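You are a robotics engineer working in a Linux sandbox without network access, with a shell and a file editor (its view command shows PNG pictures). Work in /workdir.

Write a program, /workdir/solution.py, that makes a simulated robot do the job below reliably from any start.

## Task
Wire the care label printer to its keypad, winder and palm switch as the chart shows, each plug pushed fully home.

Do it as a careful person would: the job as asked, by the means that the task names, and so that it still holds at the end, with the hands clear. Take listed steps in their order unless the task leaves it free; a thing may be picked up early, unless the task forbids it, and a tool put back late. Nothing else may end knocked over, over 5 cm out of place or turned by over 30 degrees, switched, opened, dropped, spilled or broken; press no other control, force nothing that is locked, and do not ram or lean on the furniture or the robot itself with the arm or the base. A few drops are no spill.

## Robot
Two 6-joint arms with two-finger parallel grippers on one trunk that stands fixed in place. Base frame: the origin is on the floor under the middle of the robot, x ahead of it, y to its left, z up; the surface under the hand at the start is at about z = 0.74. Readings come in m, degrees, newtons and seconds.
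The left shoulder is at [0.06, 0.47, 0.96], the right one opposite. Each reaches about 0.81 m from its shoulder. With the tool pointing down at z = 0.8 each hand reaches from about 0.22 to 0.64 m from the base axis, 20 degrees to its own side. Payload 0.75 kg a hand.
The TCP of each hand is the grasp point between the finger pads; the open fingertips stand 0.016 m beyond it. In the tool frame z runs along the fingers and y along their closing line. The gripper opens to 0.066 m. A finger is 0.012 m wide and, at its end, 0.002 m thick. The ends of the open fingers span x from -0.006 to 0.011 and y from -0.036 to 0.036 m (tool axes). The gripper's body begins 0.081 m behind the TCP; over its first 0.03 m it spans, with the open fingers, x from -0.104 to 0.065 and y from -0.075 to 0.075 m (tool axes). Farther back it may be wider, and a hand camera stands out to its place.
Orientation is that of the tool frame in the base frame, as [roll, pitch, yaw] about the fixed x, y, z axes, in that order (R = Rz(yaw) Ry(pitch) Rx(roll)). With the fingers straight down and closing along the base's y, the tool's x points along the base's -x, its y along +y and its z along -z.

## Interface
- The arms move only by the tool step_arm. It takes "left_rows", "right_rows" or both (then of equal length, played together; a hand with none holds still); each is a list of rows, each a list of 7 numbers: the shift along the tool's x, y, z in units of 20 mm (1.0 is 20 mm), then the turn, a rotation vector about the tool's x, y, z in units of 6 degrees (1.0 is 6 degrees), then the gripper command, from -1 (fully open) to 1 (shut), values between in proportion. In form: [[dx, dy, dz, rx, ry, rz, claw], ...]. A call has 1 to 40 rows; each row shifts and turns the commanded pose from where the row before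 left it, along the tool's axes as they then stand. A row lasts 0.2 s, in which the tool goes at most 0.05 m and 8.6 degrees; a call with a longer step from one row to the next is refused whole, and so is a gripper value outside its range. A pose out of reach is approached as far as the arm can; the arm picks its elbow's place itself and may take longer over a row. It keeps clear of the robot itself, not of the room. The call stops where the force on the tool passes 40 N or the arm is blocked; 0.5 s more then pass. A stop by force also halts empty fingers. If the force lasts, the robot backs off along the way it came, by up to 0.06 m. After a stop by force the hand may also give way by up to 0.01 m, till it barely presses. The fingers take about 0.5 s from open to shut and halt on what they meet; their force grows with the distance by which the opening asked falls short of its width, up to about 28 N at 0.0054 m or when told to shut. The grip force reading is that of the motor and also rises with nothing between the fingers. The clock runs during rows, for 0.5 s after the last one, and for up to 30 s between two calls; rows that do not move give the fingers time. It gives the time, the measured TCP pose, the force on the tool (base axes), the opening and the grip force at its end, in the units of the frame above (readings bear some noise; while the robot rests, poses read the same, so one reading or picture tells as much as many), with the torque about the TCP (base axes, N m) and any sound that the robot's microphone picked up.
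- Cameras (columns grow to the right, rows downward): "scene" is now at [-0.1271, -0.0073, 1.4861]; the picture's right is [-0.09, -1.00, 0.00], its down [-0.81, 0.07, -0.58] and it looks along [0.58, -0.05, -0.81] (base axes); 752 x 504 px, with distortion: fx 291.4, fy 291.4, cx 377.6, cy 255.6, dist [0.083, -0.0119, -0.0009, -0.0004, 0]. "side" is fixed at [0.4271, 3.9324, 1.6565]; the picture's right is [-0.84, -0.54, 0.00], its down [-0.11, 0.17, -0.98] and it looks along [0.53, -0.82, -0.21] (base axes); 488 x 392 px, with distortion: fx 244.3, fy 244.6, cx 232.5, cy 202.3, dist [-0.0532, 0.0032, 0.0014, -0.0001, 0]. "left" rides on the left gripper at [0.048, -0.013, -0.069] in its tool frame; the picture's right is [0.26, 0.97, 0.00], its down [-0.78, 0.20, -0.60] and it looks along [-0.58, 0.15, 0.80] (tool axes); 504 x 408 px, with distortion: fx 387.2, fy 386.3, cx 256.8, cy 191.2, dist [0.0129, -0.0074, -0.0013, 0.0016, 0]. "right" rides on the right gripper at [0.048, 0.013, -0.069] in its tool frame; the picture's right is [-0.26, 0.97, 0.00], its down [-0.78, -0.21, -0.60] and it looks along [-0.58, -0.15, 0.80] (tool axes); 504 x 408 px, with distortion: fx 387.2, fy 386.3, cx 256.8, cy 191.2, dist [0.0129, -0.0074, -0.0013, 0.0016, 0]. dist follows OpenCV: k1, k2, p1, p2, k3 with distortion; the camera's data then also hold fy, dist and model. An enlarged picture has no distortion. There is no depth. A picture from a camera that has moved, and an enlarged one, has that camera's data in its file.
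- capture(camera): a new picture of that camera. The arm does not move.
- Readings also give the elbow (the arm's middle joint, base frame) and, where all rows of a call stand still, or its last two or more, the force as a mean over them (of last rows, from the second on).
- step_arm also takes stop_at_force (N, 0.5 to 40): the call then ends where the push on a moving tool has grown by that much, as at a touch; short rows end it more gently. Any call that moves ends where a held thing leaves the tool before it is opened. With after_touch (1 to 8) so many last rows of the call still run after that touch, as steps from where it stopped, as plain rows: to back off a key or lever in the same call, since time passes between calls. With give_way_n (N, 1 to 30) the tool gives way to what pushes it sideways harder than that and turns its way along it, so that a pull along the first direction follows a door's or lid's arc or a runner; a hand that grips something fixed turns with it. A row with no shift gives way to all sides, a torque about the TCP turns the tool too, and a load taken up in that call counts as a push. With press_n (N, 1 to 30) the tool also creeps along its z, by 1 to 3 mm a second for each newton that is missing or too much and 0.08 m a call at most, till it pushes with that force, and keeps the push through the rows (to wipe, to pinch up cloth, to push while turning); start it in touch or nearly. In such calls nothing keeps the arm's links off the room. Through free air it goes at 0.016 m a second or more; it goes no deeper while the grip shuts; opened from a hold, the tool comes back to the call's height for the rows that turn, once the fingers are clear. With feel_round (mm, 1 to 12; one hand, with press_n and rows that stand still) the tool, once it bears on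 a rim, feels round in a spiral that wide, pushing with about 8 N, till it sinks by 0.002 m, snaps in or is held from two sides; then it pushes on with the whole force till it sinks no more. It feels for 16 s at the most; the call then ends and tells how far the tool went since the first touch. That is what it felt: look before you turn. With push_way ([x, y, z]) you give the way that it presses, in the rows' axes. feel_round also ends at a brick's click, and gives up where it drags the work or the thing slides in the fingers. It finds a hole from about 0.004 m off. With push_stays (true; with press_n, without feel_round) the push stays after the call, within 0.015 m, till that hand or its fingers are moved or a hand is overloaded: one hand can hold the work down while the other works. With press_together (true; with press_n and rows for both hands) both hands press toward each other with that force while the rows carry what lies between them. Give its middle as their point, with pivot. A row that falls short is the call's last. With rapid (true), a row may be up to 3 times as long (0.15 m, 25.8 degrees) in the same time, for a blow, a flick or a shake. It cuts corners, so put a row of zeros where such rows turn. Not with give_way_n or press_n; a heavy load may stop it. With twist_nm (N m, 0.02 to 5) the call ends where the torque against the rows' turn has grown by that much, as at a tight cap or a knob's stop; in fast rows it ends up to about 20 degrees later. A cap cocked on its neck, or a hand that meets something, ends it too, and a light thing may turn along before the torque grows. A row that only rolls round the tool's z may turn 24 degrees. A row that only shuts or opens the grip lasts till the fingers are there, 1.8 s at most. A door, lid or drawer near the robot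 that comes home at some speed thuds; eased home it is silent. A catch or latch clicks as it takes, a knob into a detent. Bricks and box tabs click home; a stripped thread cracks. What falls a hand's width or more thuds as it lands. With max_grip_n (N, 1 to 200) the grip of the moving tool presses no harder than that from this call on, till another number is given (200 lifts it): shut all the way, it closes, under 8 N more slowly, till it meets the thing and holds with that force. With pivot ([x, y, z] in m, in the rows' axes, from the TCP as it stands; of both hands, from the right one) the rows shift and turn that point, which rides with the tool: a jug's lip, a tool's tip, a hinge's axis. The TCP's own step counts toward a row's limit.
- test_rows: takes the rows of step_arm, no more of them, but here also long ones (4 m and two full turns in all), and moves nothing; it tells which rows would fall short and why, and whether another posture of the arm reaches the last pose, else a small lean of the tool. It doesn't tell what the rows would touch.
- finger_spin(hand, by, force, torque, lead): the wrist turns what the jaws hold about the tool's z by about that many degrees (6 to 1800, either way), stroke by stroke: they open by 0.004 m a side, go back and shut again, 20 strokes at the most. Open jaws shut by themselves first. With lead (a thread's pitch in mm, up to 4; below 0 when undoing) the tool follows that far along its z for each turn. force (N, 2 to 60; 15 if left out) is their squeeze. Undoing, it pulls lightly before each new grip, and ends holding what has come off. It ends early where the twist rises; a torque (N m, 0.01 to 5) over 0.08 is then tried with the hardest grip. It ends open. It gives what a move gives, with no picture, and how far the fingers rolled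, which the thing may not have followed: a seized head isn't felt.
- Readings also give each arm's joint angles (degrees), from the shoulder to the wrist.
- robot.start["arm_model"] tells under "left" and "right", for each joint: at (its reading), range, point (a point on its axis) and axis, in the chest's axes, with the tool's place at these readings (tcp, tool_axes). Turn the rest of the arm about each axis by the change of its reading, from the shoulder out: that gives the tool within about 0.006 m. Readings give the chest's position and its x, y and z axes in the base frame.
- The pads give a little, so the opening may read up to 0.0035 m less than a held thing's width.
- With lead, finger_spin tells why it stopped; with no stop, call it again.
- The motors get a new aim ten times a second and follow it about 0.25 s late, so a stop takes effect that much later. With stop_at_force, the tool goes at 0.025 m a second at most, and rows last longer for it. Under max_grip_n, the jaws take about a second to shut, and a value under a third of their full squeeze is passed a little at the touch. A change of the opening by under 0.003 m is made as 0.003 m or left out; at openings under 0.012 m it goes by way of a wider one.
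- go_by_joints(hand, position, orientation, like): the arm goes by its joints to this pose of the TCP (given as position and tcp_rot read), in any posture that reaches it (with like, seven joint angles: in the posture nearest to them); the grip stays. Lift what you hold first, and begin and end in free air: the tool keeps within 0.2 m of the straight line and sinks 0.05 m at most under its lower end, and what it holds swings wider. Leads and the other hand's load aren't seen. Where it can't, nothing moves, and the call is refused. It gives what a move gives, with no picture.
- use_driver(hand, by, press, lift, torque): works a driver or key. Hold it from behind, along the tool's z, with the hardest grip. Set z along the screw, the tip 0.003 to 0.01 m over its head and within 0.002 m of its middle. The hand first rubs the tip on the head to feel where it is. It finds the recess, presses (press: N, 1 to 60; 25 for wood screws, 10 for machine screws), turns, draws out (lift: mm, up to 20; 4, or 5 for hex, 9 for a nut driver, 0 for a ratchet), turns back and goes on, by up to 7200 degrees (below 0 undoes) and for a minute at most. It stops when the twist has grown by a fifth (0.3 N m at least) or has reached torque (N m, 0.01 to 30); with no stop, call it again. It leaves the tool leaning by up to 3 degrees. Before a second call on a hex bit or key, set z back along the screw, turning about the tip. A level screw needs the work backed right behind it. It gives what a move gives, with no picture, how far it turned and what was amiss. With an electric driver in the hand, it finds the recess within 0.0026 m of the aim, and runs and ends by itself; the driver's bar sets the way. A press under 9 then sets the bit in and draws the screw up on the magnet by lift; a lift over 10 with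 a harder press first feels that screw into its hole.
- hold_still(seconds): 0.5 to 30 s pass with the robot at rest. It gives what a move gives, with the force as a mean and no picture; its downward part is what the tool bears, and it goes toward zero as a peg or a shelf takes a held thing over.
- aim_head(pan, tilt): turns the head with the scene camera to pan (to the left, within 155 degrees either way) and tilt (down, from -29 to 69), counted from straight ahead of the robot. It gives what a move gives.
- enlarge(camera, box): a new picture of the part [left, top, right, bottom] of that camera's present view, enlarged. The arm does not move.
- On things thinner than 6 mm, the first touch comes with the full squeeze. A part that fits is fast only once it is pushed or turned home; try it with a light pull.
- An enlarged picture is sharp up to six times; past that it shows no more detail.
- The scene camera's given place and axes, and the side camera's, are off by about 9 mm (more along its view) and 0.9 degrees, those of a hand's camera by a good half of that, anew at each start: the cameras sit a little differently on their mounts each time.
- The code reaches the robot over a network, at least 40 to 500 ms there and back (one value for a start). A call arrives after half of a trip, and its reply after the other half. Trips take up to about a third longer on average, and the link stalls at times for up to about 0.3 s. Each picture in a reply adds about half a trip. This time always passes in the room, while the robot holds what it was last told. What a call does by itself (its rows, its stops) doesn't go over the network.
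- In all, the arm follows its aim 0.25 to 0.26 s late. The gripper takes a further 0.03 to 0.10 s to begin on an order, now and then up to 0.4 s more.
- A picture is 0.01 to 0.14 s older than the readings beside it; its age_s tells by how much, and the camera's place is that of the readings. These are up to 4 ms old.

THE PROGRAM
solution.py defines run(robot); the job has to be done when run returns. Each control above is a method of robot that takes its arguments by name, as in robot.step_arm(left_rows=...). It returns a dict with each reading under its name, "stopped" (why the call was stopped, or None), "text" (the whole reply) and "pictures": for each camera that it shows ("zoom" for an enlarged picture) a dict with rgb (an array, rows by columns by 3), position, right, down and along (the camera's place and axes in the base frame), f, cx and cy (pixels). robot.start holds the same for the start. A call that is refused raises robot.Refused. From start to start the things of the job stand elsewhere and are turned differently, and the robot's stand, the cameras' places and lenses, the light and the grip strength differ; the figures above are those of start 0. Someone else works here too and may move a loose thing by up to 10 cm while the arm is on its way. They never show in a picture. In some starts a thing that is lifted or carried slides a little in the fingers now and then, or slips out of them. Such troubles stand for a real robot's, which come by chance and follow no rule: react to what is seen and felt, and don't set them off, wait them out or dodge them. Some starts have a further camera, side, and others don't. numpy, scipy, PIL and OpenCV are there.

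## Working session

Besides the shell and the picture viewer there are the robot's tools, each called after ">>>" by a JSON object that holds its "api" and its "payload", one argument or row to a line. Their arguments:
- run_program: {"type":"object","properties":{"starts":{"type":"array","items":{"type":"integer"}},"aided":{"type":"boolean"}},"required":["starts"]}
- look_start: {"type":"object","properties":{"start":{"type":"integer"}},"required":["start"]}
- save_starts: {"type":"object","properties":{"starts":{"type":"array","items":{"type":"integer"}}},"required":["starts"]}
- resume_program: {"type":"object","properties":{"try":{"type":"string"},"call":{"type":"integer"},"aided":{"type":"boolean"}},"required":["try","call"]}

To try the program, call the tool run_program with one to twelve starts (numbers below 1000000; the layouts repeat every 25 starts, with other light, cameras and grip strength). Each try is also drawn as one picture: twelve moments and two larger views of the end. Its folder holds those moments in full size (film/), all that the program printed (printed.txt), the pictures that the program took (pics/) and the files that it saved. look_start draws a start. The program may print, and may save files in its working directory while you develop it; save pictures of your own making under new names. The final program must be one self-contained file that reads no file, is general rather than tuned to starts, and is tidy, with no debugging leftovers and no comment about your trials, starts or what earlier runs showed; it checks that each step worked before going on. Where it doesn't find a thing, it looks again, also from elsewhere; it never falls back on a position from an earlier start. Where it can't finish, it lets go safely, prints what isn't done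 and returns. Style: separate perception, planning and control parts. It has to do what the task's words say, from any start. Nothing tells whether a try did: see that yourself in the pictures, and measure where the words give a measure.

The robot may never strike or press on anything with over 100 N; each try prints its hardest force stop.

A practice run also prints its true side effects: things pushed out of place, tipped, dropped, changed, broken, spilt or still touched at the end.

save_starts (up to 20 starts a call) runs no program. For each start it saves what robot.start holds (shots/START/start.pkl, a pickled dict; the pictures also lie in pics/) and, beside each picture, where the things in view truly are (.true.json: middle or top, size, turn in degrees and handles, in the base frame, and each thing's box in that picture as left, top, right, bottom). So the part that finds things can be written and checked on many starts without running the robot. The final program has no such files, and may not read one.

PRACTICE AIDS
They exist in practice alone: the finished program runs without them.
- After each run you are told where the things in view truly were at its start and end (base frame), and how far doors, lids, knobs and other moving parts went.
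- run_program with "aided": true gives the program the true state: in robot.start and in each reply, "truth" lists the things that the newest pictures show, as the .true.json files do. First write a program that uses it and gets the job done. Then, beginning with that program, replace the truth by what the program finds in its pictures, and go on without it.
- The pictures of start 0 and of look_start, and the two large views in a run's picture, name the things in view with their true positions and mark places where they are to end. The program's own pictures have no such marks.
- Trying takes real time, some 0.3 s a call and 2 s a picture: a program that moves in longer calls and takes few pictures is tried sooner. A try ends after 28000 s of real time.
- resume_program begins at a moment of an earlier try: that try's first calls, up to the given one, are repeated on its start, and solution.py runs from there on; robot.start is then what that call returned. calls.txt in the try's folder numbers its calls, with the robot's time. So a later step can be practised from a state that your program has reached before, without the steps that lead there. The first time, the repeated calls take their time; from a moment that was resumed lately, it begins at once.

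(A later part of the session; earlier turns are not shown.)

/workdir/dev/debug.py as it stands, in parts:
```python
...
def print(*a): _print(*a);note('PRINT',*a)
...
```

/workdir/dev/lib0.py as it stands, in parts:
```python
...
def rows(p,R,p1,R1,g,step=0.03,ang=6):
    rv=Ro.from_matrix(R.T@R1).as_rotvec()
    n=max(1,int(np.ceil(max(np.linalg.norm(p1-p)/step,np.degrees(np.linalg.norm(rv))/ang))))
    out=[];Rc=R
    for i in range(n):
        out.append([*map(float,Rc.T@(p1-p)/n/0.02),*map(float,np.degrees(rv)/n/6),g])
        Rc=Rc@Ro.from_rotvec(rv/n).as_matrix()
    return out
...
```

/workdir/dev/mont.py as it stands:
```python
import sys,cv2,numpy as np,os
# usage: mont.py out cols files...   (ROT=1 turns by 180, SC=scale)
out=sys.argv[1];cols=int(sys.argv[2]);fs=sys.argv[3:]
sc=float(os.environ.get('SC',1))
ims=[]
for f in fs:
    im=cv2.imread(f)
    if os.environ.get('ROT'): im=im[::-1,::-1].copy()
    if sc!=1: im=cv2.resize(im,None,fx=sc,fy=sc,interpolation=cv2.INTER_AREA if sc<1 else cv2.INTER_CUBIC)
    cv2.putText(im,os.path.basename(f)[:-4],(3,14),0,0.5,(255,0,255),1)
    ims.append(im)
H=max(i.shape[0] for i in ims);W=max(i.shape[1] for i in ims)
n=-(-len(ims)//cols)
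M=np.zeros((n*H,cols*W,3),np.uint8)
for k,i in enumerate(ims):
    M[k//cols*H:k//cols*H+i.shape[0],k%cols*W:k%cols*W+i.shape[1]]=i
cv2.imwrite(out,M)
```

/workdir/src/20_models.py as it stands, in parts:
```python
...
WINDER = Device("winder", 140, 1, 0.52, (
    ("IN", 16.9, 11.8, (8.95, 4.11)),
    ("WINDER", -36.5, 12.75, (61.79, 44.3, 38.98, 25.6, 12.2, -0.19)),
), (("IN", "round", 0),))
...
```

>>> {"api": "run_program", "payload": {
  "starts": [15,16,17,18,19,20,21,22,23,24]
}}

```text
start 15: the program ran to its end; ended at 616 s after 340 calls; force stops 0; side effects: none; picture: runs/035_start15/film.png
truly, at the start (base frame, m): black lead middle [0.289, 0.009, 0.743]; black plug middle [0.349, 0.123, 0.747], turned -74.0 degrees; black plug middle [0.4, -0.055, 0.747], turned -74.0 degrees; blue lead middle [0.369, -0.357, 0.743]; blue plug middle [0.421, -0.247, 0.747], turned -66.0 degrees; blue plug middle [0.486, -0.393, 0.747], turned -66.0 degrees; red lead middle [0.256, -0.344, 0.743]; red plug middle [0.335, -0.166, 0.747], turned -74.0 degrees; label keypad middle [0.568, 0.059, 0.782], turned -97.0 degrees; palm switch middle [0.404, -0.484, 0.77], turned -74.0 degrees; care label printer middle [0.57, -0.159, 0.82], turned -92.0 degrees; label winder middle [0.616, -0.384, 0.807], turned -87.0 degrees; wiring chart middle [0.765, -0.042, 0.935], turned -93.0 degrees
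truly, at the end (base frame, m): black lead middle [0.401, -0.001, 0.766]; black plug middle [0.49, 0.069, 0.785], turned -97.0 degrees; black plug middle [0.494, -0.081, 0.785], turned -92.0 degrees; blue lead middle [0.434, -0.316, 0.775]; blue plug middle [0.499, -0.231, 0.785], turned -92.0 degrees; blue plug middle [0.548, -0.387, 0.785], turned -87.0 degrees; red lead middle [0.355, -0.314, 0.752]; red plug middle [0.502, -0.156, 0.785], turned -92.0 degrees; palm switch middle [0.404, -0.484, 0.77], turned -74.0 degrees; label winder middle [0.616, -0.384, 0.807], turned -87.0 degrees; care label printer middle [0.57, -0.159, 0.82], turned -92.0 degrees; label keypad middle [0.568, 0.059, 0.782], turned -97.0 degrees
done: black plug in OUT of the keypad
done: black plug in DATA of the printer
done: blue plug in WINDER of the printer
done: blue plug in IN of the winder
done: red plug in SWITCH of the printer

start 16: the program ran to its end; ended at 584 s after 349 calls; force stops 0; side effects: none; picture: runs/035_start16/film.png
truly, at the start (base frame, m): black lead middle [0.277, 0.049, 0.743]; black plug middle [0.401, 0.081, 0.747], turned -121.0 degrees; black plug middle [0.305, -0.077, 0.747], turned -121.0 degrees; blue lead middle [0.316, -0.27, 0.743]; blue plug middle [0.437, -0.252, 0.747], turned -122.0 degrees; blue plug middle [0.351, -0.387, 0.747], turned -122.0 degrees; red lead middle [0.299, -0.306, 0.743]; red plug middle [0.419, -0.152, 0.747], turned -88.0 degrees; label keypad middle [0.553, 0.089, 0.782], turned -86.0 degrees; care label printer middle [0.575, -0.144, 0.82], turned -85.0 degrees; label winder middle [0.561, -0.359, 0.807], turned -82.0 degrees; palm switch middle [0.41, -0.477, 0.77], turned -88.0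 degrees
truly, at the end (base frame, m): black lead middle [0.392, -0.003, 0.767]; black plug middle [0.475, 0.084, 0.785], turned -86.0 degrees; black plug middle [0.491, -0.076, 0.785], turned -85.0 degrees; blue lead middle [0.411, -0.301, 0.774]; blue plug middle [0.514, -0.224, 0.785], turned -85.0 degrees; blue plug middle [0.494, -0.368, 0.785], turned -82.0 degrees; red lead middle [0.351, -0.3, 0.752]; red plug middle [0.508, -0.15, 0.785], turned -85.0 degrees; palm switch middle [0.41, -0.477, 0.77], turned -88.0 degrees; label winder middle [0.561, -0.359, 0.807], turned -82.0 degrees; care label printer middle [0.575, -0.144, 0.82], turned -85.0 degrees; label keypad middle [0.553, 0.089, 0.782], turned -86.0 degrees
black plug in OUT of the keypad: the plug has shifted in the fingers
done: black plug in DATA of the printer
done: black plug in OUT of the keypad
done: blue plug in IN of the winder
done: blue plug in WINDER of the printer
done: red plug in SWITCH of the printer

start 17: the program ran to its end; ended at 520 s after 322 calls; force stops 0; side effects: none; picture: runs/035_start17/film.png
truly, at the start (base frame, m): black lead middle [0.296, 0.083, 0.743]; black plug middle [0.412, 0.137, 0.747], turned -111.0 degrees; black plug middle [0.345, -0.036, 0.747], turned -111.0 degrees; blue lead middle [0.329, -0.312, 0.743]; blue plug middle [0.407, -0.219, 0.747], turned -81.0 degrees; blue plug middle [0.433, -0.377, 0.747], turned -81.0 degrees; red lead middle [0.283, -0.343, 0.743]; red plug middle [0.353, -0.161, 0.747], turned -71.0 degrees; label keypad middle [0.587, 0.081, 0.782], turned -90.0 degrees; care label printer middle [0.579, -0.147, 0.82], turned -90.0 degrees; label winder middle [0.585, -0.382, 0.807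], turned -101.0 degrees; palm switch middle [0.439, -0.475, 0.77], turned -71.0 degrees
truly, at the end (base frame, m): black lead middle [0.413, 0.006, 0.767]; black plug middle [0.509, 0.081, 0.785], turned -90.0 degrees; black plug middle [0.5, -0.073, 0.785], turned -89.0 degrees; blue lead middle [0.421, -0.291, 0.773]; blue plug middle [0.512, -0.222, 0.785], turned -90.0 degrees; blue plug middle [0.519, -0.369, 0.785], turned -101.0 degrees; red lead middle [0.373, -0.31, 0.753]; red plug middle [0.511, -0.147, 0.785], turned -89.0 degrees; palm switch middle [0.439, -0.475, 0.77], turned -71.0 degrees; label winder middle [0.585, -0.382, 0.807], turned -101.0 degrees; care label printer middle [0.579, -0.147, 0.82], turned -89.0 degrees; label keypad middle [0.587, 0.081, 0.782], turned -90.0 degrees
done: black plug in OUT of the keypad
done: black plug in DATA of the printer
done: blue plug in IN of the winder
done: blue plug in WINDER of the printer
done: red plug in SWITCH of the printer

start 18: the program ran to its end; ended at 516 s after 322 calls; force stops 0; side effects: none; picture: runs/035_start18/film.png
truly, at the start (base frame, m): black lead middle [0.347, 0.072, 0.743]; black plug middle [0.431, 0.169, 0.747], turned -87.0 degrees; black plug middle [0.441, -0.016, 0.747], turned -87.0 degrees; blue lead middle [0.335, -0.311, 0.743]; blue plug middle [0.432, -0.237, 0.747], turned -94.0 degrees; blue plug middle [0.422, -0.397, 0.747], turned -94.0 degrees; red lead middle [0.313, -0.311, 0.743]; red plug middle [0.436, -0.159, 0.747], turned -89.0 degrees; label keypad middle [0.562, 0.109, 0.782], turned -64.0 degrees; care label printer middle [0.554, -0.155, 0.82], turned -91.0 degrees; label winder middle [0.578, -0.375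, 0.807], turned -93.0 degrees; palm switch middle [0.42, -0.485, 0.77], turned -89.0 degrees
truly, at the end (base frame, m): black lead middle [0.393, -0.012, 0.764]; black plug middle [0.491, 0.075, 0.785], turned -64.0 degrees; black plug middle [0.478, -0.078, 0.785], turned -91.0 degrees; blue lead middle [0.404, -0.301, 0.773]; blue plug middle [0.485, -0.228, 0.785], turned -91.0 degrees; blue plug middle [0.51, -0.371, 0.785], turned -93.0 degrees; red lead middle [0.345, -0.304, 0.752]; red plug middle [0.487, -0.153, 0.785], turned -91.0 degrees; palm switch middle [0.42, -0.485, 0.77], turned -89.0 degrees; label winder middle [0.578, -0.375, 0.807], turned -93.0 degrees; care label printer middle [0.555, -0.155, 0.82], turned -91.0 degrees; label keypad middle [0.562, 0.109, 0.782], turned -64.0 degrees
done: black plug in OUT of the keypad
done: black plug in DATA of the printer
done: blue plug in IN of the winder
done: blue plug in WINDER of the printer
done: red plug in SWITCH of the printer

start 19: the program ran to its end; ended at 527 s after 322 calls; force stops 0; side effects: none; picture: runs/035_start19/film.png
truly, at the start (base frame, m): black lead middle [0.312, 0.035, 0.743]; black plug middle [0.386, 0.14, 0.747], turned -81.0 degrees; black plug middle [0.414, -0.043, 0.747], turned -81.0 degrees; blue lead middle [0.353, -0.266, 0.743]; blue plug middle [0.443, -0.183, 0.747], turned -88.0 degrees; blue plug middle [0.447, -0.343, 0.747], turned -88.0 degrees; red lead middle [0.29, -0.28, 0.743]; red plug middle [0.425, -0.138, 0.747], turned -94.0 degrees; label keypad middle [0.572, 0.111, 0.782], turned -67.0 degrees; care label printer middle [0.58, -0.143, 0.82], turned -86.0 degrees; palm switch middle [0.383, -0.461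, 0.77], turned -94.0 degrees
truly, at the end (base frame, m): black lead middle [0.407, -0.009, 0.764]; black plug middle [0.5, 0.082, 0.785], turned -68.0 degrees; black plug middle [0.497, -0.073, 0.785], turned -86.0 degrees; blue lead middle [0.434, -0.283, 0.769]; blue plug middle [0.517, -0.222, 0.785], turned -86.0 degrees; blue plug middle [0.535, -0.365, 0.785], turned -122.0 degrees; red lead middle [0.339, -0.283, 0.752]; red plug middle [0.512, -0.147, 0.785], turned -86.0 degrees; palm switch middle [0.383, -0.461, 0.77], turned -94.0 degrees; label winder middle [0.592, -0.402, 0.807], turned -122.0 degrees; care label printer middle [0.58, -0.143, 0.82], turned -86.0 degrees; label keypad middle [0.572, 0.112, 0.782], turned -68.0 degrees
done: black plug in OUT of the keypad
done: black plug in DATA of the printer
done: blue plug in WINDER of the printer
done: blue plug in IN of the winder
done: red plug in SWITCH of the printer

start 20: the program ran to its end; ended at 618 s after 334 calls; force stops 0; side effects: none; picture: runs/035_start20/film.png
truly, at the start (base frame, m): black lead middle [0.255, -0.039, 0.743]; black plug middle [0.346, 0.052, 0.747], turned -91.0 degrees; black plug middle [0.344, -0.133, 0.747], turned -91.0 degrees; blue lead middle [0.289, -0.289, 0.743]; blue plug middle [0.41, -0.272, 0.747], turned -123.0 degrees; blue plug middle [0.323, -0.406, 0.747], turned -123.0 degrees; red lead middle [0.256, -0.34, 0.743]; red plug middle [0.368, -0.18, 0.747], turned -85.0 degrees; palm switch middle [0.376, -0.506, 0.77], turned -85.0 degrees; label winder middle [0.569, -0.436, 0.807], turned -90.0 degrees; label keypad middle [0.557, 0.047, 0.782], turned -85.0 degrees; care label printer middle [0.539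, -0.203, 0.82], turned -91.0 degrees; wiring chart middle [0.739, -0.2, 0.935], turned -90.0 degrees
truly, at the end (base frame, m): black lead middle [0.38, -0.042, 0.766]; black plug middle [0.479, 0.041, 0.784], turned -85.0 degrees; black plug middle [0.462, -0.126, 0.785], turned -91.0 degrees; blue lead middle [0.395, -0.359, 0.774]; blue plug middle [0.469, -0.276, 0.785], turned -91.0 degrees; blue plug middle [0.501, -0.437, 0.785], turned -90.0 degrees; red lead middle [0.312, -0.337, 0.752]; red plug middle [0.471, -0.201, 0.785], turned -92.0 degrees; palm switch middle [0.376, -0.506, 0.77], turned -85.0 degrees; label winder middle [0.569, -0.436, 0.807], turned -90.0 degrees; care label printer middle [0.539, -0.203, 0.82], turned -91.0 degrees; label keypad middle [0.557, 0.047, 0.782], turned -85.0 degrees; wiring chart middle [0.739, -0.2, 0.935], turned -90.0 degrees
done: black plug in OUT of the keypad
done: black plug in DATA of the printer
done: blue plug in WINDER of the printer
done: blue plug in IN of the winder
done: red plug in SWITCH of the printer

start 21: the program ran to its end; ended at 584 s after 322 calls; force stops 0; side effects: none; picture: runs/035_start21/film.png
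truly, at the start (base frame, m): black lead middle [0.292, 0.002, 0.743]; black plug middle [0.385, 0.091, 0.747], turned -92.0 degrees; black plug middle [0.378, -0.094, 0.747], turned -92.0 degrees; blue lead middle [0.348, -0.308, 0.743]; blue plug middle [0.424, -0.213, 0.747], turned -80.0 degrees; blue plug middle [0.452, -0.371, 0.747], turned -80.0 degrees; red lead middle [0.298, -0.273, 0.743]; red plug middle [0.45, -0.15, 0.747], turned -101.0 degrees; palm switch middle [0.368, -0.465, 0.77], turned -101.0 degrees; label winder middle [0.589, -0.366, 0.807], turned -83.0 degrees; care label printer middle [0.572, -0.148, 0.82], turned -87.0 degrees; label keypad middle [0.572, 0.116, 0.782], turned -66.0 degrees; wiring chart middle [0.78, -0.257, 0.935], turned -90.0 degrees
truly, at the end (base frame, m): black lead middle [0.405, -0.01, 0.763]; black plug middle [0.5, 0.084, 0.784], turned -66.0 degrees; black plug middle [0.489, -0.078, 0.785], turned -87.0 degrees; blue lead middle [0.422, -0.308, 0.774]; blue plug middle [0.508, -0.227, 0.785], turned -87.0 degrees; blue plug middle [0.521, -0.374, 0.785], turned -83.0 degrees; red lead middle [0.327, -0.28, 0.752]; red plug middle [0.504, -0.152, 0.785], turned -87.0 degrees; palm switch middle [0.368, -0.465, 0.77], turned -101.0 degrees; label winder middle [0.589, -0.366, 0.807], turned -83.0 degrees; care label printer middle [0.572, -0.148, 0.82], turned -87.0 degrees; label keypad middle [0.572, 0.116, 0.782], turned -66.0 degrees
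done: black plug in OUT of the keypad
done: black plug in DATA of the printer
done: blue plug in WINDER of the printer
done: blue plug in IN of the winder
done: red plug in SWITCH of the printer

start 22: the program ran to its end; ended at 578 s after 326 calls; force stops 0; side effects: none; picture: runs/035_start22/film.png
truly, at the start (base frame, m): black lead middle [0.396, 0.105, 0.743]; black plug middle [0.494, 0.188, 0.747], turned -96.0 degrees; black plug middle [0.475, 0.004, 0.747], turned -96.0 degrees; blue lead middle [0.306, -0.309, 0.743]; blue plug middle [0.405, -0.238, 0.747], turned -95.0 degrees; blue plug middle [0.39, -0.397, 0.747], turned -95.0 degrees; red lead middle [0.267, -0.327, 0.743]; red plug middle [0.372, -0.163, 0.747], turned -82.0 degrees; palm switch middle [0.393, -0.488, 0.77], turned -82.0 degrees; care label printer middle [0.559, -0.156, 0.82], turned -87.0 degrees; label winder middle [0.581, -0.387, 0.807], turned -96.0 degrees; label keypad middle [0.608, 0.067, 0.782], turned -97.0 degrees
truly, at the end (base frame, m): black lead middle [0.416, 0.005, 0.769]; black plug middle [0.53, 0.077, 0.785], turned -97.0 degrees; black plug middle [0.477, -0.085, 0.785], turned -87.0 degrees; blue lead middle [0.41, -0.309, 0.773]; blue plug middle [0.495, -0.234, 0.785], turned -87.0 degrees; blue plug middle [0.513, -0.38, 0.785], turned -95.0 degrees; red lead middle [0.338, -0.314, 0.752]; red plug middle [0.491, -0.16, 0.785], turned -87.0 degrees; palm switch middle [0.393, -0.488, 0.77], turned -82.0 degrees; label winder middle [0.581, -0.387, 0.807], turned -95.0 degrees; care label printer middle [0.559, -0.156, 0.82], turned -87.0 degrees
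done: black plug in OUT of the keypad
done: black plug in DATA of the printer
done: blue plug in IN of the winder
done: blue plug in WINDER of the printer
done: red plug in SWITCH of the printer

start 23: the program ran to its end; ended at 542 s after 323 calls; force stops 0; side effects: none; picture: runs/035_start23/film.png
truly, at the start (base frame, m): black lead middle [0.324, 0.083, 0.743]; black plug middle [0.426, 0.16, 0.747], turned -99.0 degrees; black plug middle [0.397, -0.023, 0.747], turned -99.0 degrees; blue lead middle [0.31, -0.239, 0.743]; blue plug middle [0.415, -0.177, 0.747], turned -100.0 degrees; blue plug middle [0.387, -0.334, 0.747], turned -100.0 degrees; red lead middle [0.253, -0.276, 0.743]; red plug middle [0.379, -0.127, 0.747], turned -90.0 degrees; label keypad middle [0.56, 0.083, 0.782], turned -80.0 degrees; care label printer middle [0.566, -0.144, 0.82], turned -87.0 degrees; palm switch middle [0.357, -0.452, 0.77], turned -90.0 degrees; label winder middle [0.581, -0.386, 0.807], turned -110.0 degrees
truly, at the end (base frame, m): black lead middle [0.391, -0.009, 0.764]; black plug middle [0.483, 0.07, 0.784], turned -80.0 degrees; black plug middle [0.484, -0.074, 0.785], turned -87.0 degrees; blue lead middle [0.415, -0.285, 0.771]; blue plug middle [0.502, -0.222, 0.785], turned -87.0 degrees; blue plug middle [0.517, -0.363, 0.785], turned -110.0 degrees; red lead middle [0.32, -0.279, 0.752]; red plug middle [0.499, -0.148, 0.785], turned -87.0 degrees; palm switch middle [0.357, -0.452, 0.77], turned -90.0 degrees; label winder middle [0.581, -0.386, 0.807], turned -110.0 degrees; care label printer middle [0.567, -0.144, 0.82], turned -87.0 degrees; label keypad middle [0.56, 0.083, 0.782], turned -80.0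 degrees
done: black plug in OUT of the keypad
done: black plug in DATA of the printer
done: blue plug in WINDER of the printer
done: blue plug in IN of the winder
done: red plug in SWITCH of the printer

start 24: the program ran to its end; ended at 582 s after 348 calls; force stops 0; side effects: none; picture: runs/035_start24/film.png
truly, at the start (base frame, m): black lead middle [0.311, 0.041, 0.743]; black plug middle [0.397, 0.136, 0.747], turned -88.0 degrees; black plug middle [0.403, -0.048, 0.747], turned -88.0 degrees; blue lead middle [0.3, -0.302, 0.743]; blue plug middle [0.38, -0.209, 0.747], turned -82.0 degrees; blue plug middle [0.402, -0.368, 0.747], turned -82.0 degrees; red lead middle [0.215, -0.27, 0.741]; red plug middle [0.33, -0.112, 0.747], turned -86.0 degrees; label keypad middle [0.572, 0.083, 0.782], turned -104.0 degrees; care label printer middle [0.553, -0.146, 0.82], turned -92.0 degrees; palm switch middle [0.331, -0.438, 0.77], turned -86.0 degrees
truly, at the end (base frame, m): black lead middle [0.399, 0.028, 0.769]; black plug middle [0.496, 0.102, 0.785], turned -104.0 degrees; black plug middle [0.477, -0.069, 0.785], turned -92.0 degrees; blue lead middle [0.407, -0.291, 0.773]; blue plug middle [0.483, -0.219, 0.785], turned -92.0 degrees; blue plug middle [0.515, -0.376, 0.785], turned -108.0 degrees; red lead middle [0.303, -0.269, 0.752]; red plug middle [0.485, -0.144, 0.785], turned -92.0 degrees; palm switch middle [0.331, -0.438, 0.77], turned -86.0 degrees; label winder middle [0.579, -0.398, 0.807], turned -108.0 degrees; care label printer middle [0.553, -0.146, 0.82], turned -92.0 degrees; label keypad middle [0.572, 0.083, 0.782], turned -104.0 degrees
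done: black plug in OUT of the keypad
done: black plug in DATA of the printer
done: blue plug in WINDER of the printer
done: blue plug in IN of the winder
done: red plug in SWITCH of the printer
```

```bash
cd /workdir; ls runs/035_start15 runs/035_start15/film; ls runs/035_start15/pics | head; ls runs/035_start15/pics | tail -4; cat runs/035_start16/printed.txt
```

```text
runs/035_start15:
calls.txt
film
film.png
pics
printed.txt
solution.py

runs/035_start15/film:
00_0s.png
01_25s.png
02_52s.png
03_95s.png
04_129s.png
05_161s.png
06_206s.png
07_258s.png
08_320s.png
09_417s.png
10_516s.png
11_616s.png
000_left.json
000_left.png
000_right.json
000_right.png
000_scene.json
000_scene.png
000_side.json
000_side.png
005_zoom.json
005_zoom.png
382_zoom.json
382_zoom.png
383_zoom.json
383_zoom.png
black plug in OUT of the keypad: the plug has shifted in the fingers
done: black plug in DATA of the printer
done: black plug in OUT of the keypad
done: blue plug in IN of the winder
done: blue plug in WINDER of the printer
done: red plug in SWITCH of the printer
```

```bash
cd /workdir; cat > dev/meas.py <<'E'
import numpy as np,sys
# rows: start; plugs OUT DATA WINDER IN SWITCH (x,y); keypad, printer, winder (x,y,turn)
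def show(rows):
  for r in rows.strip().split('\n'):
    v=[float(a) for a in r.split()];P=np.reshape(v[1:11],(5,2));D=np.reshape(v[11:],(3,3));out=[]
    for name,p,k in zip('OUT DATA WINDER IN SWITCH'.split(),P,(0,1,1,2,1)):
        a=np.radians(D[k,2]+90);d=p-D[k,:2];out.append(f'{name} {d[0]*np.cos(a)+d[1]*np.sin(a):6.1f},{-d[0]*np.sin(a)+d[1]*np.cos(a):5.1f}')
    print(int(v[0]),' | '.join(out))
show(sys.stdin.read())
E
python3 dev/meas.py <<'E'
15 490 69 494 -81 499 -231 548 -387 502 -156 568 59 -97 570 -159 -92 616 -384 -87
16 475 84 491 -76 514 -224 494 -368 508 -150 553 89 -86 575 -144 -85 561 -359 -82
17 509 81 500 -73 512 -222 519 -369 511 -147 587 81 -90 579 -147 -89.5 585 -382 -101
18 491 75 478 -78 485 -228 510 -371 487 -153 562 109 -64 555 -155 -91 578 -375 -93
19 500 82 497 -73 517 -222 535 -365 512 -147 572 112 -68 580 -143 -86 592 -402 -122
20 479 41 462 -126 469 -276 501 -437 471 -201 557 47 -85 539 -203 -91.3 569 -436 -90
21 500 84 489 -78 508 -227 521 -374 504 -152 572 116 -66 572 -148 -87 589 -366 -83
22 530 77 477 -85 495 -234 513 -380 491 -160 608 67 -97 559 -156 -87 581 -387 -95.5
23 483 70 484 -74 502 -222 517 -363 499 -148 560 83 -80 567 -144 -87 581 -386 -110
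24 496 102 477 -69 483 -219 515 -376 485 -144 572 83 -104 553 -146 -92 579 -398 -108
E
python3 - <<'E'
import cv2,numpy as np
ims=[cv2.imread(f'/workdir/runs/035_start{s}/film.png')[600:] for s in range(15,25)]
print([i.shape for i in ims][:2])
for k,name in ((0,'a'),(5,'b')):
    g=[cv2.resize(i[:,:640],(800,500),interpolation=cv2.INTER_CUBIC) for i in ims[k:k+5]];g.append(g[0]*0)
    cv2.imwrite(f'/workdir/v/{name}.png',np.vstack([np.hstack(g[j:j+2]) for j in (0,2,4)]))
E
```

```text
15 OUT  -78.6,  0.4 | DATA  -78.7, 75.3 | WINDER  -68.4,-74.4 | IN  -68.1,  0.6 | SWITCH  -68.1,  0.6
16 OUT  -78.2,  0.5 | DATA  -77.8, 75.1 | WINDER  -67.7,-74.4 | IN  -67.6,  0.4 | SWITCH  -67.3, -0.1
17 OUT  -78.0,  0.0 | DATA  -78.4, 74.7 | WINDER  -67.7,-74.4 | IN  -67.3,  0.2 | SWITCH  -68.0,  0.6
18 OUT  -78.7,  0.6 | DATA  -78.3, 75.6 | WINDER  -68.7,-74.2 | IN  -68.1,  0.4 | SWITCH  -68.0,  0.8
19 OUT  -78.0, -0.8 | DATA  -77.9, 75.6 | WINDER  -68.4,-74.4 | IN  -67.9,  1.2 | SWITCH  -68.1,  0.8
20 OUT  -78.2,  0.8 | DATA  -78.7, 75.2 | WINDER  -68.3,-74.6 | IN  -68.0, -1.0 | SWITCH  -68.0,  0.5
21 OUT  -78.8,  0.1 | DATA  -79.2, 74.2 | WINDER  -68.0,-75.5 | IN  -68.5,  0.3 | SWITCH  -68.1, -0.4
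22 OUT  -78.6,  0.4 | DATA  -78.2, 75.2 | WINDER  -68.0,-74.5 | IN  -68.4,  0.5 | SWITCH  -68.1, -0.4
23 OUT  -78.1,  0.6 | DATA  -79.2, 74.2 | WINDER  -69.0,-74.5 | IN  -68.0, -0.3 | SWITCH  -68.1, -0.4
24 OUT  -78.3,  0.0 | DATA  -78.6, 74.3 | WINDER  -67.4,-75.4 | IN  -67.7,  1.1 | SWITCH  -68.0, -0.4
[(400, 1280, 3), (400, 1280, 3)]
```

View /workdir/v/a.png

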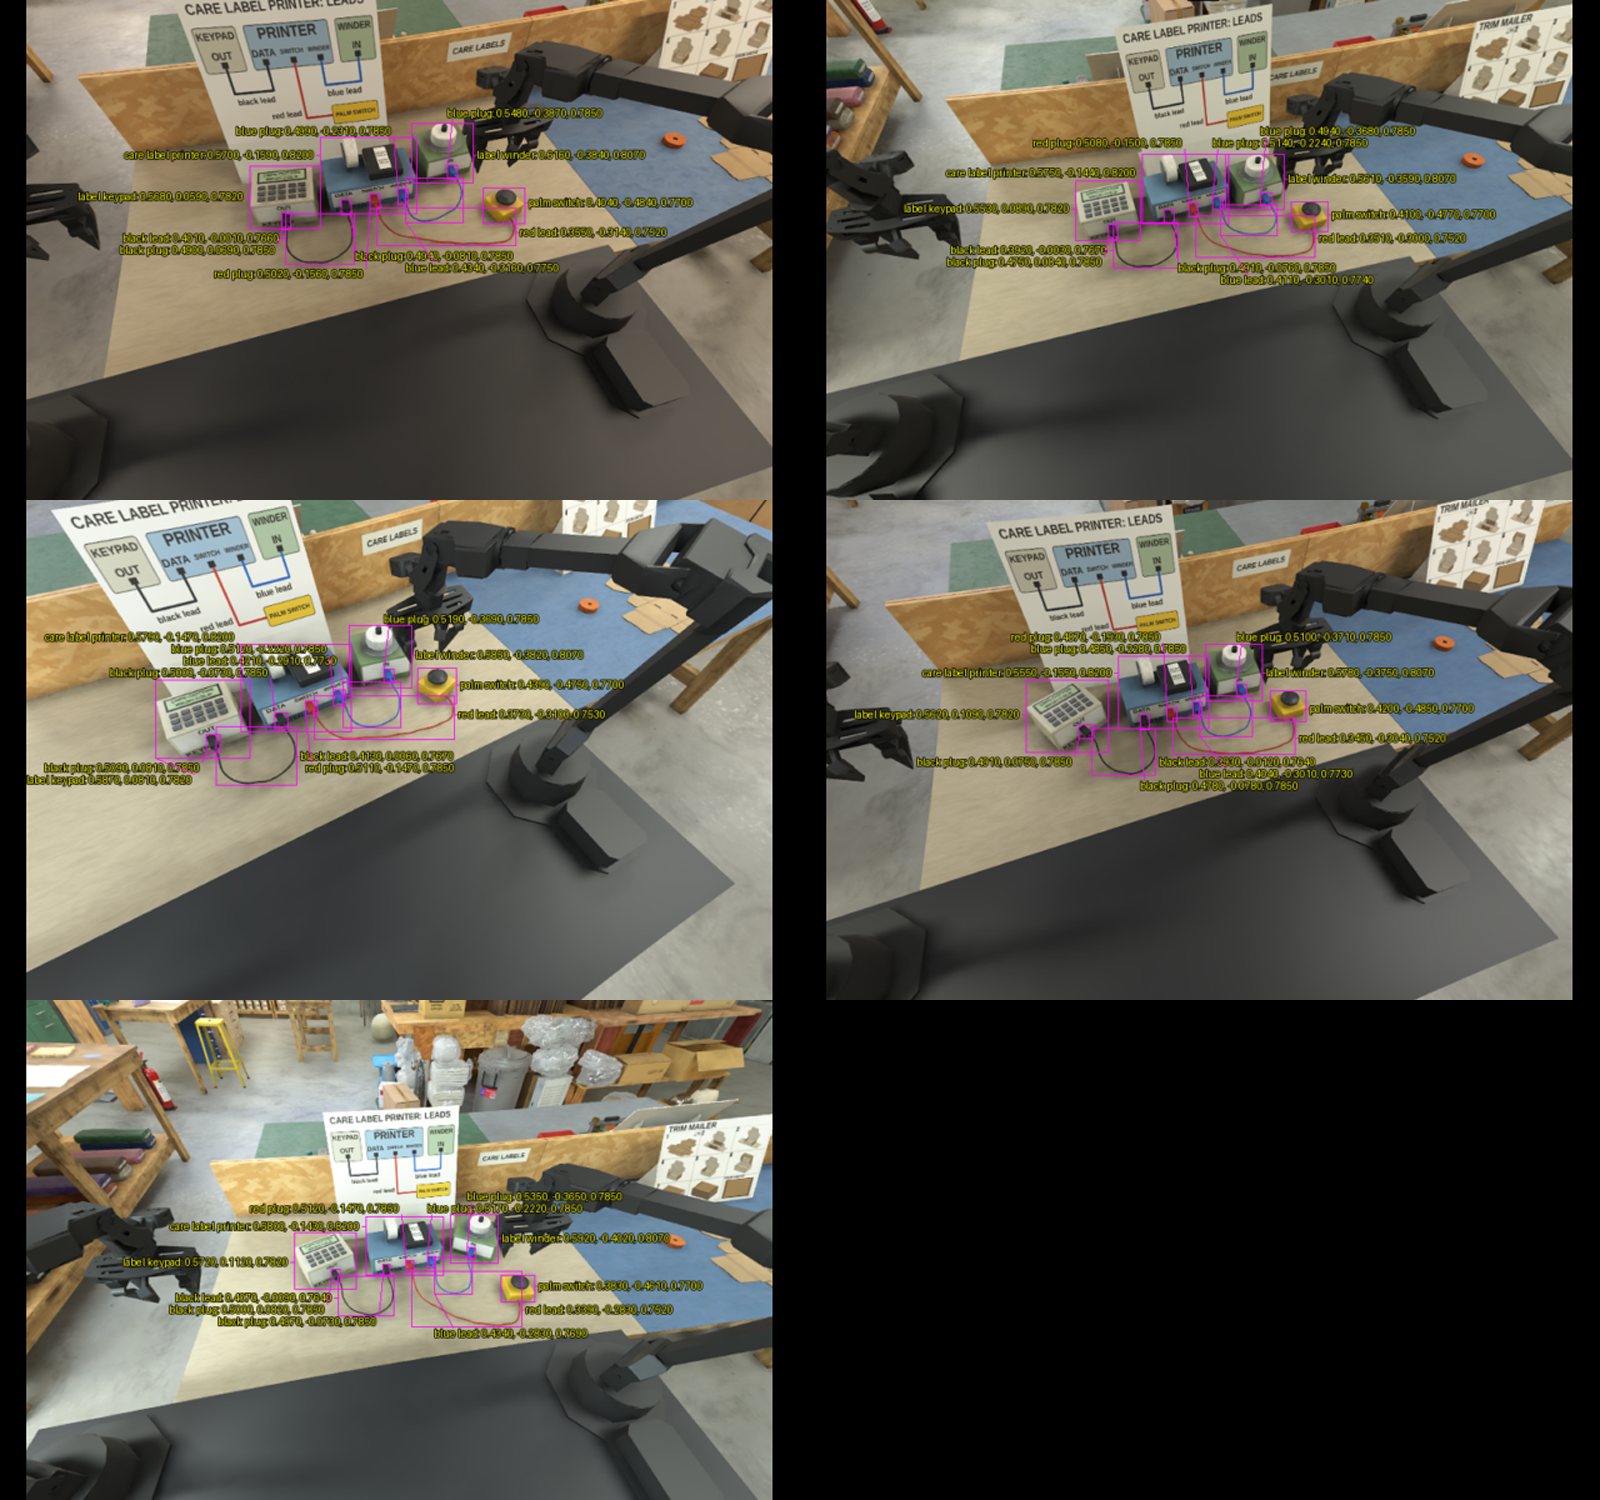

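View /workdir/v/b.png

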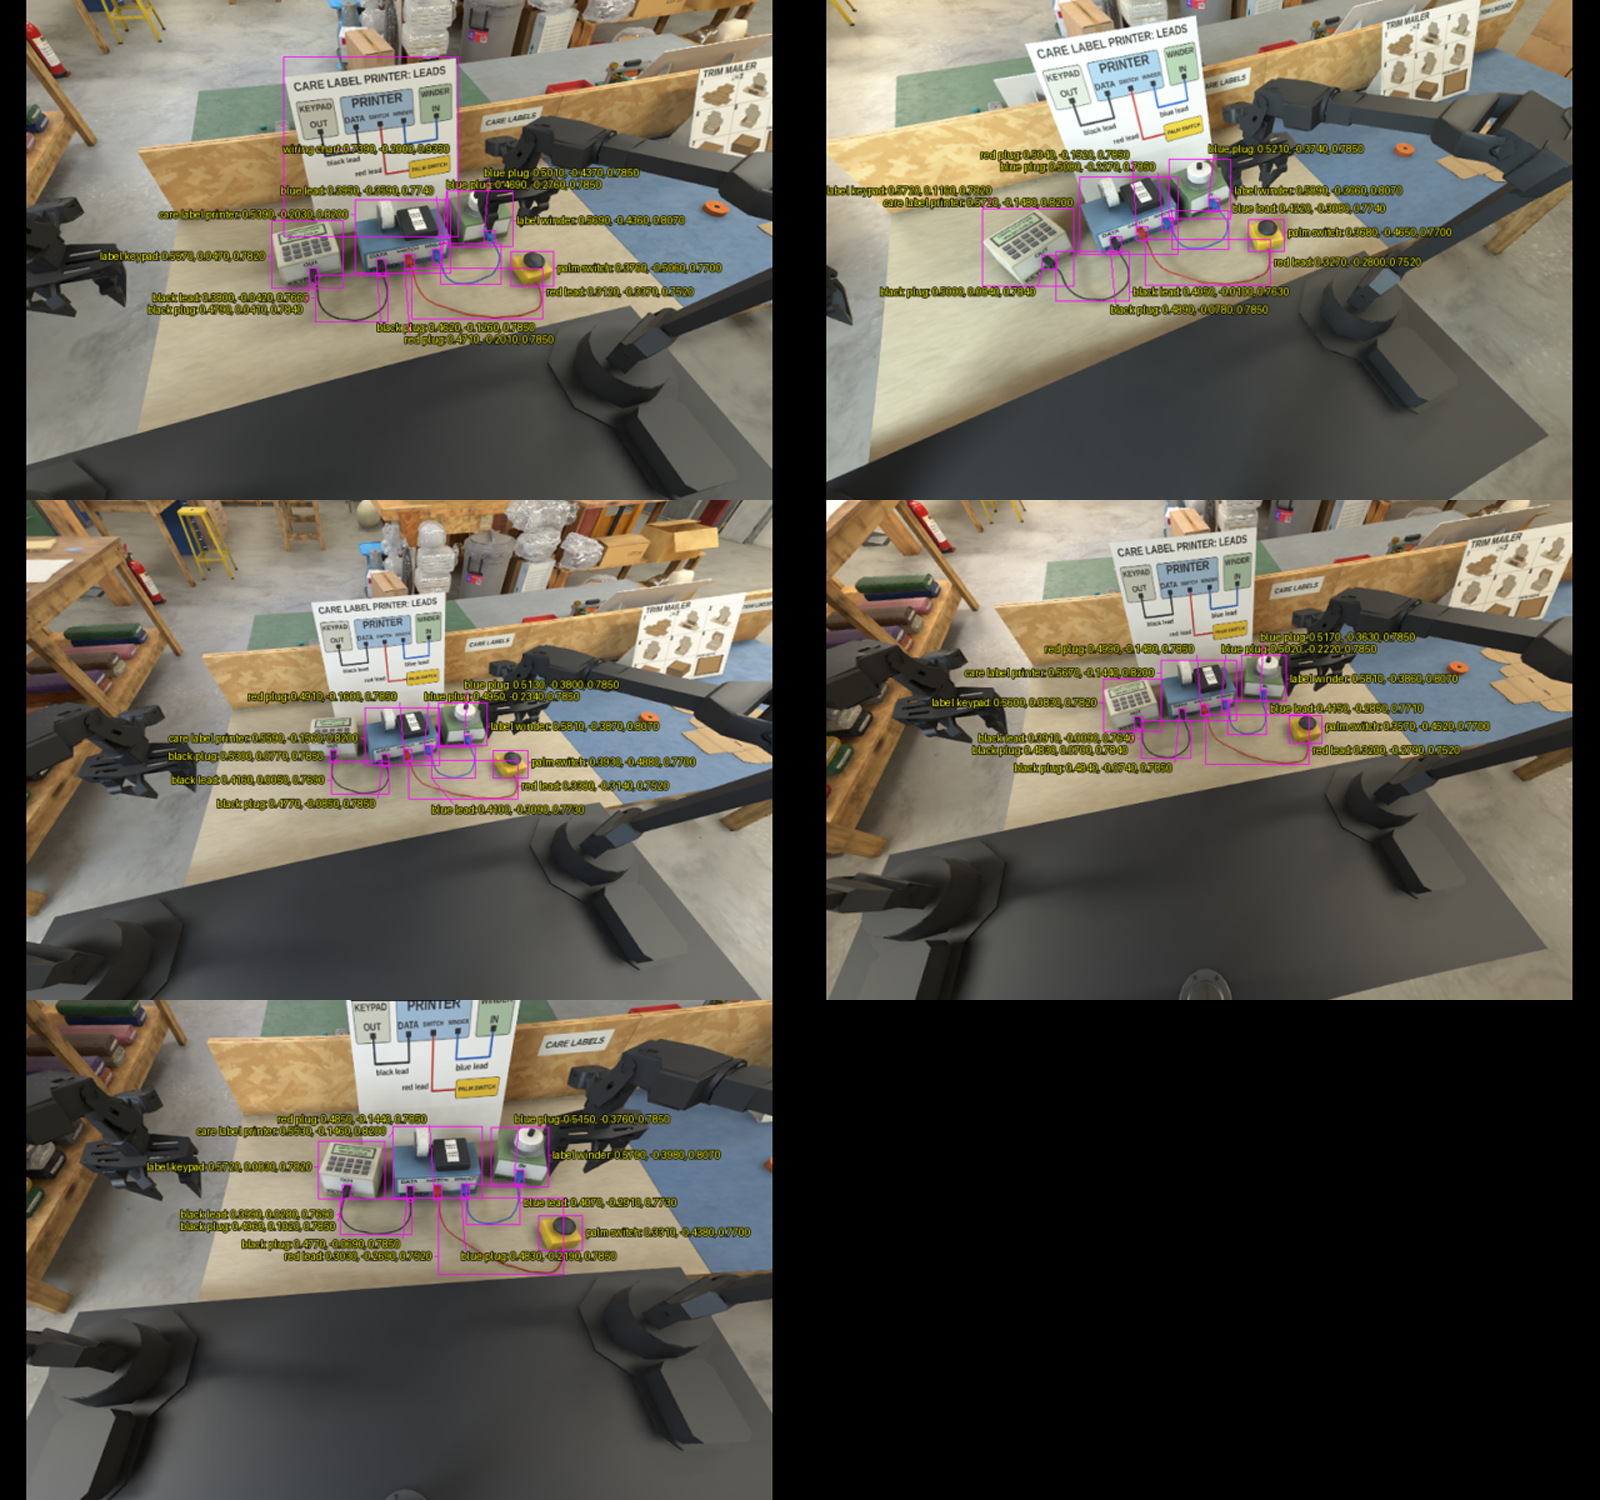

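```bash
cd /workdir; rm -f v/a.png; F=""; for s in 16 19 21; do F="$F $(ls runs/035_start$s/pics/*_zoom.png | tail -10 | awk 'NR%2==0')"; done; ROT=1 SC=0.75 python3 dev/mont.py v/a.png 5 $F; cmp solution.py dev/final_1.py && echo same
```

```text
same
```

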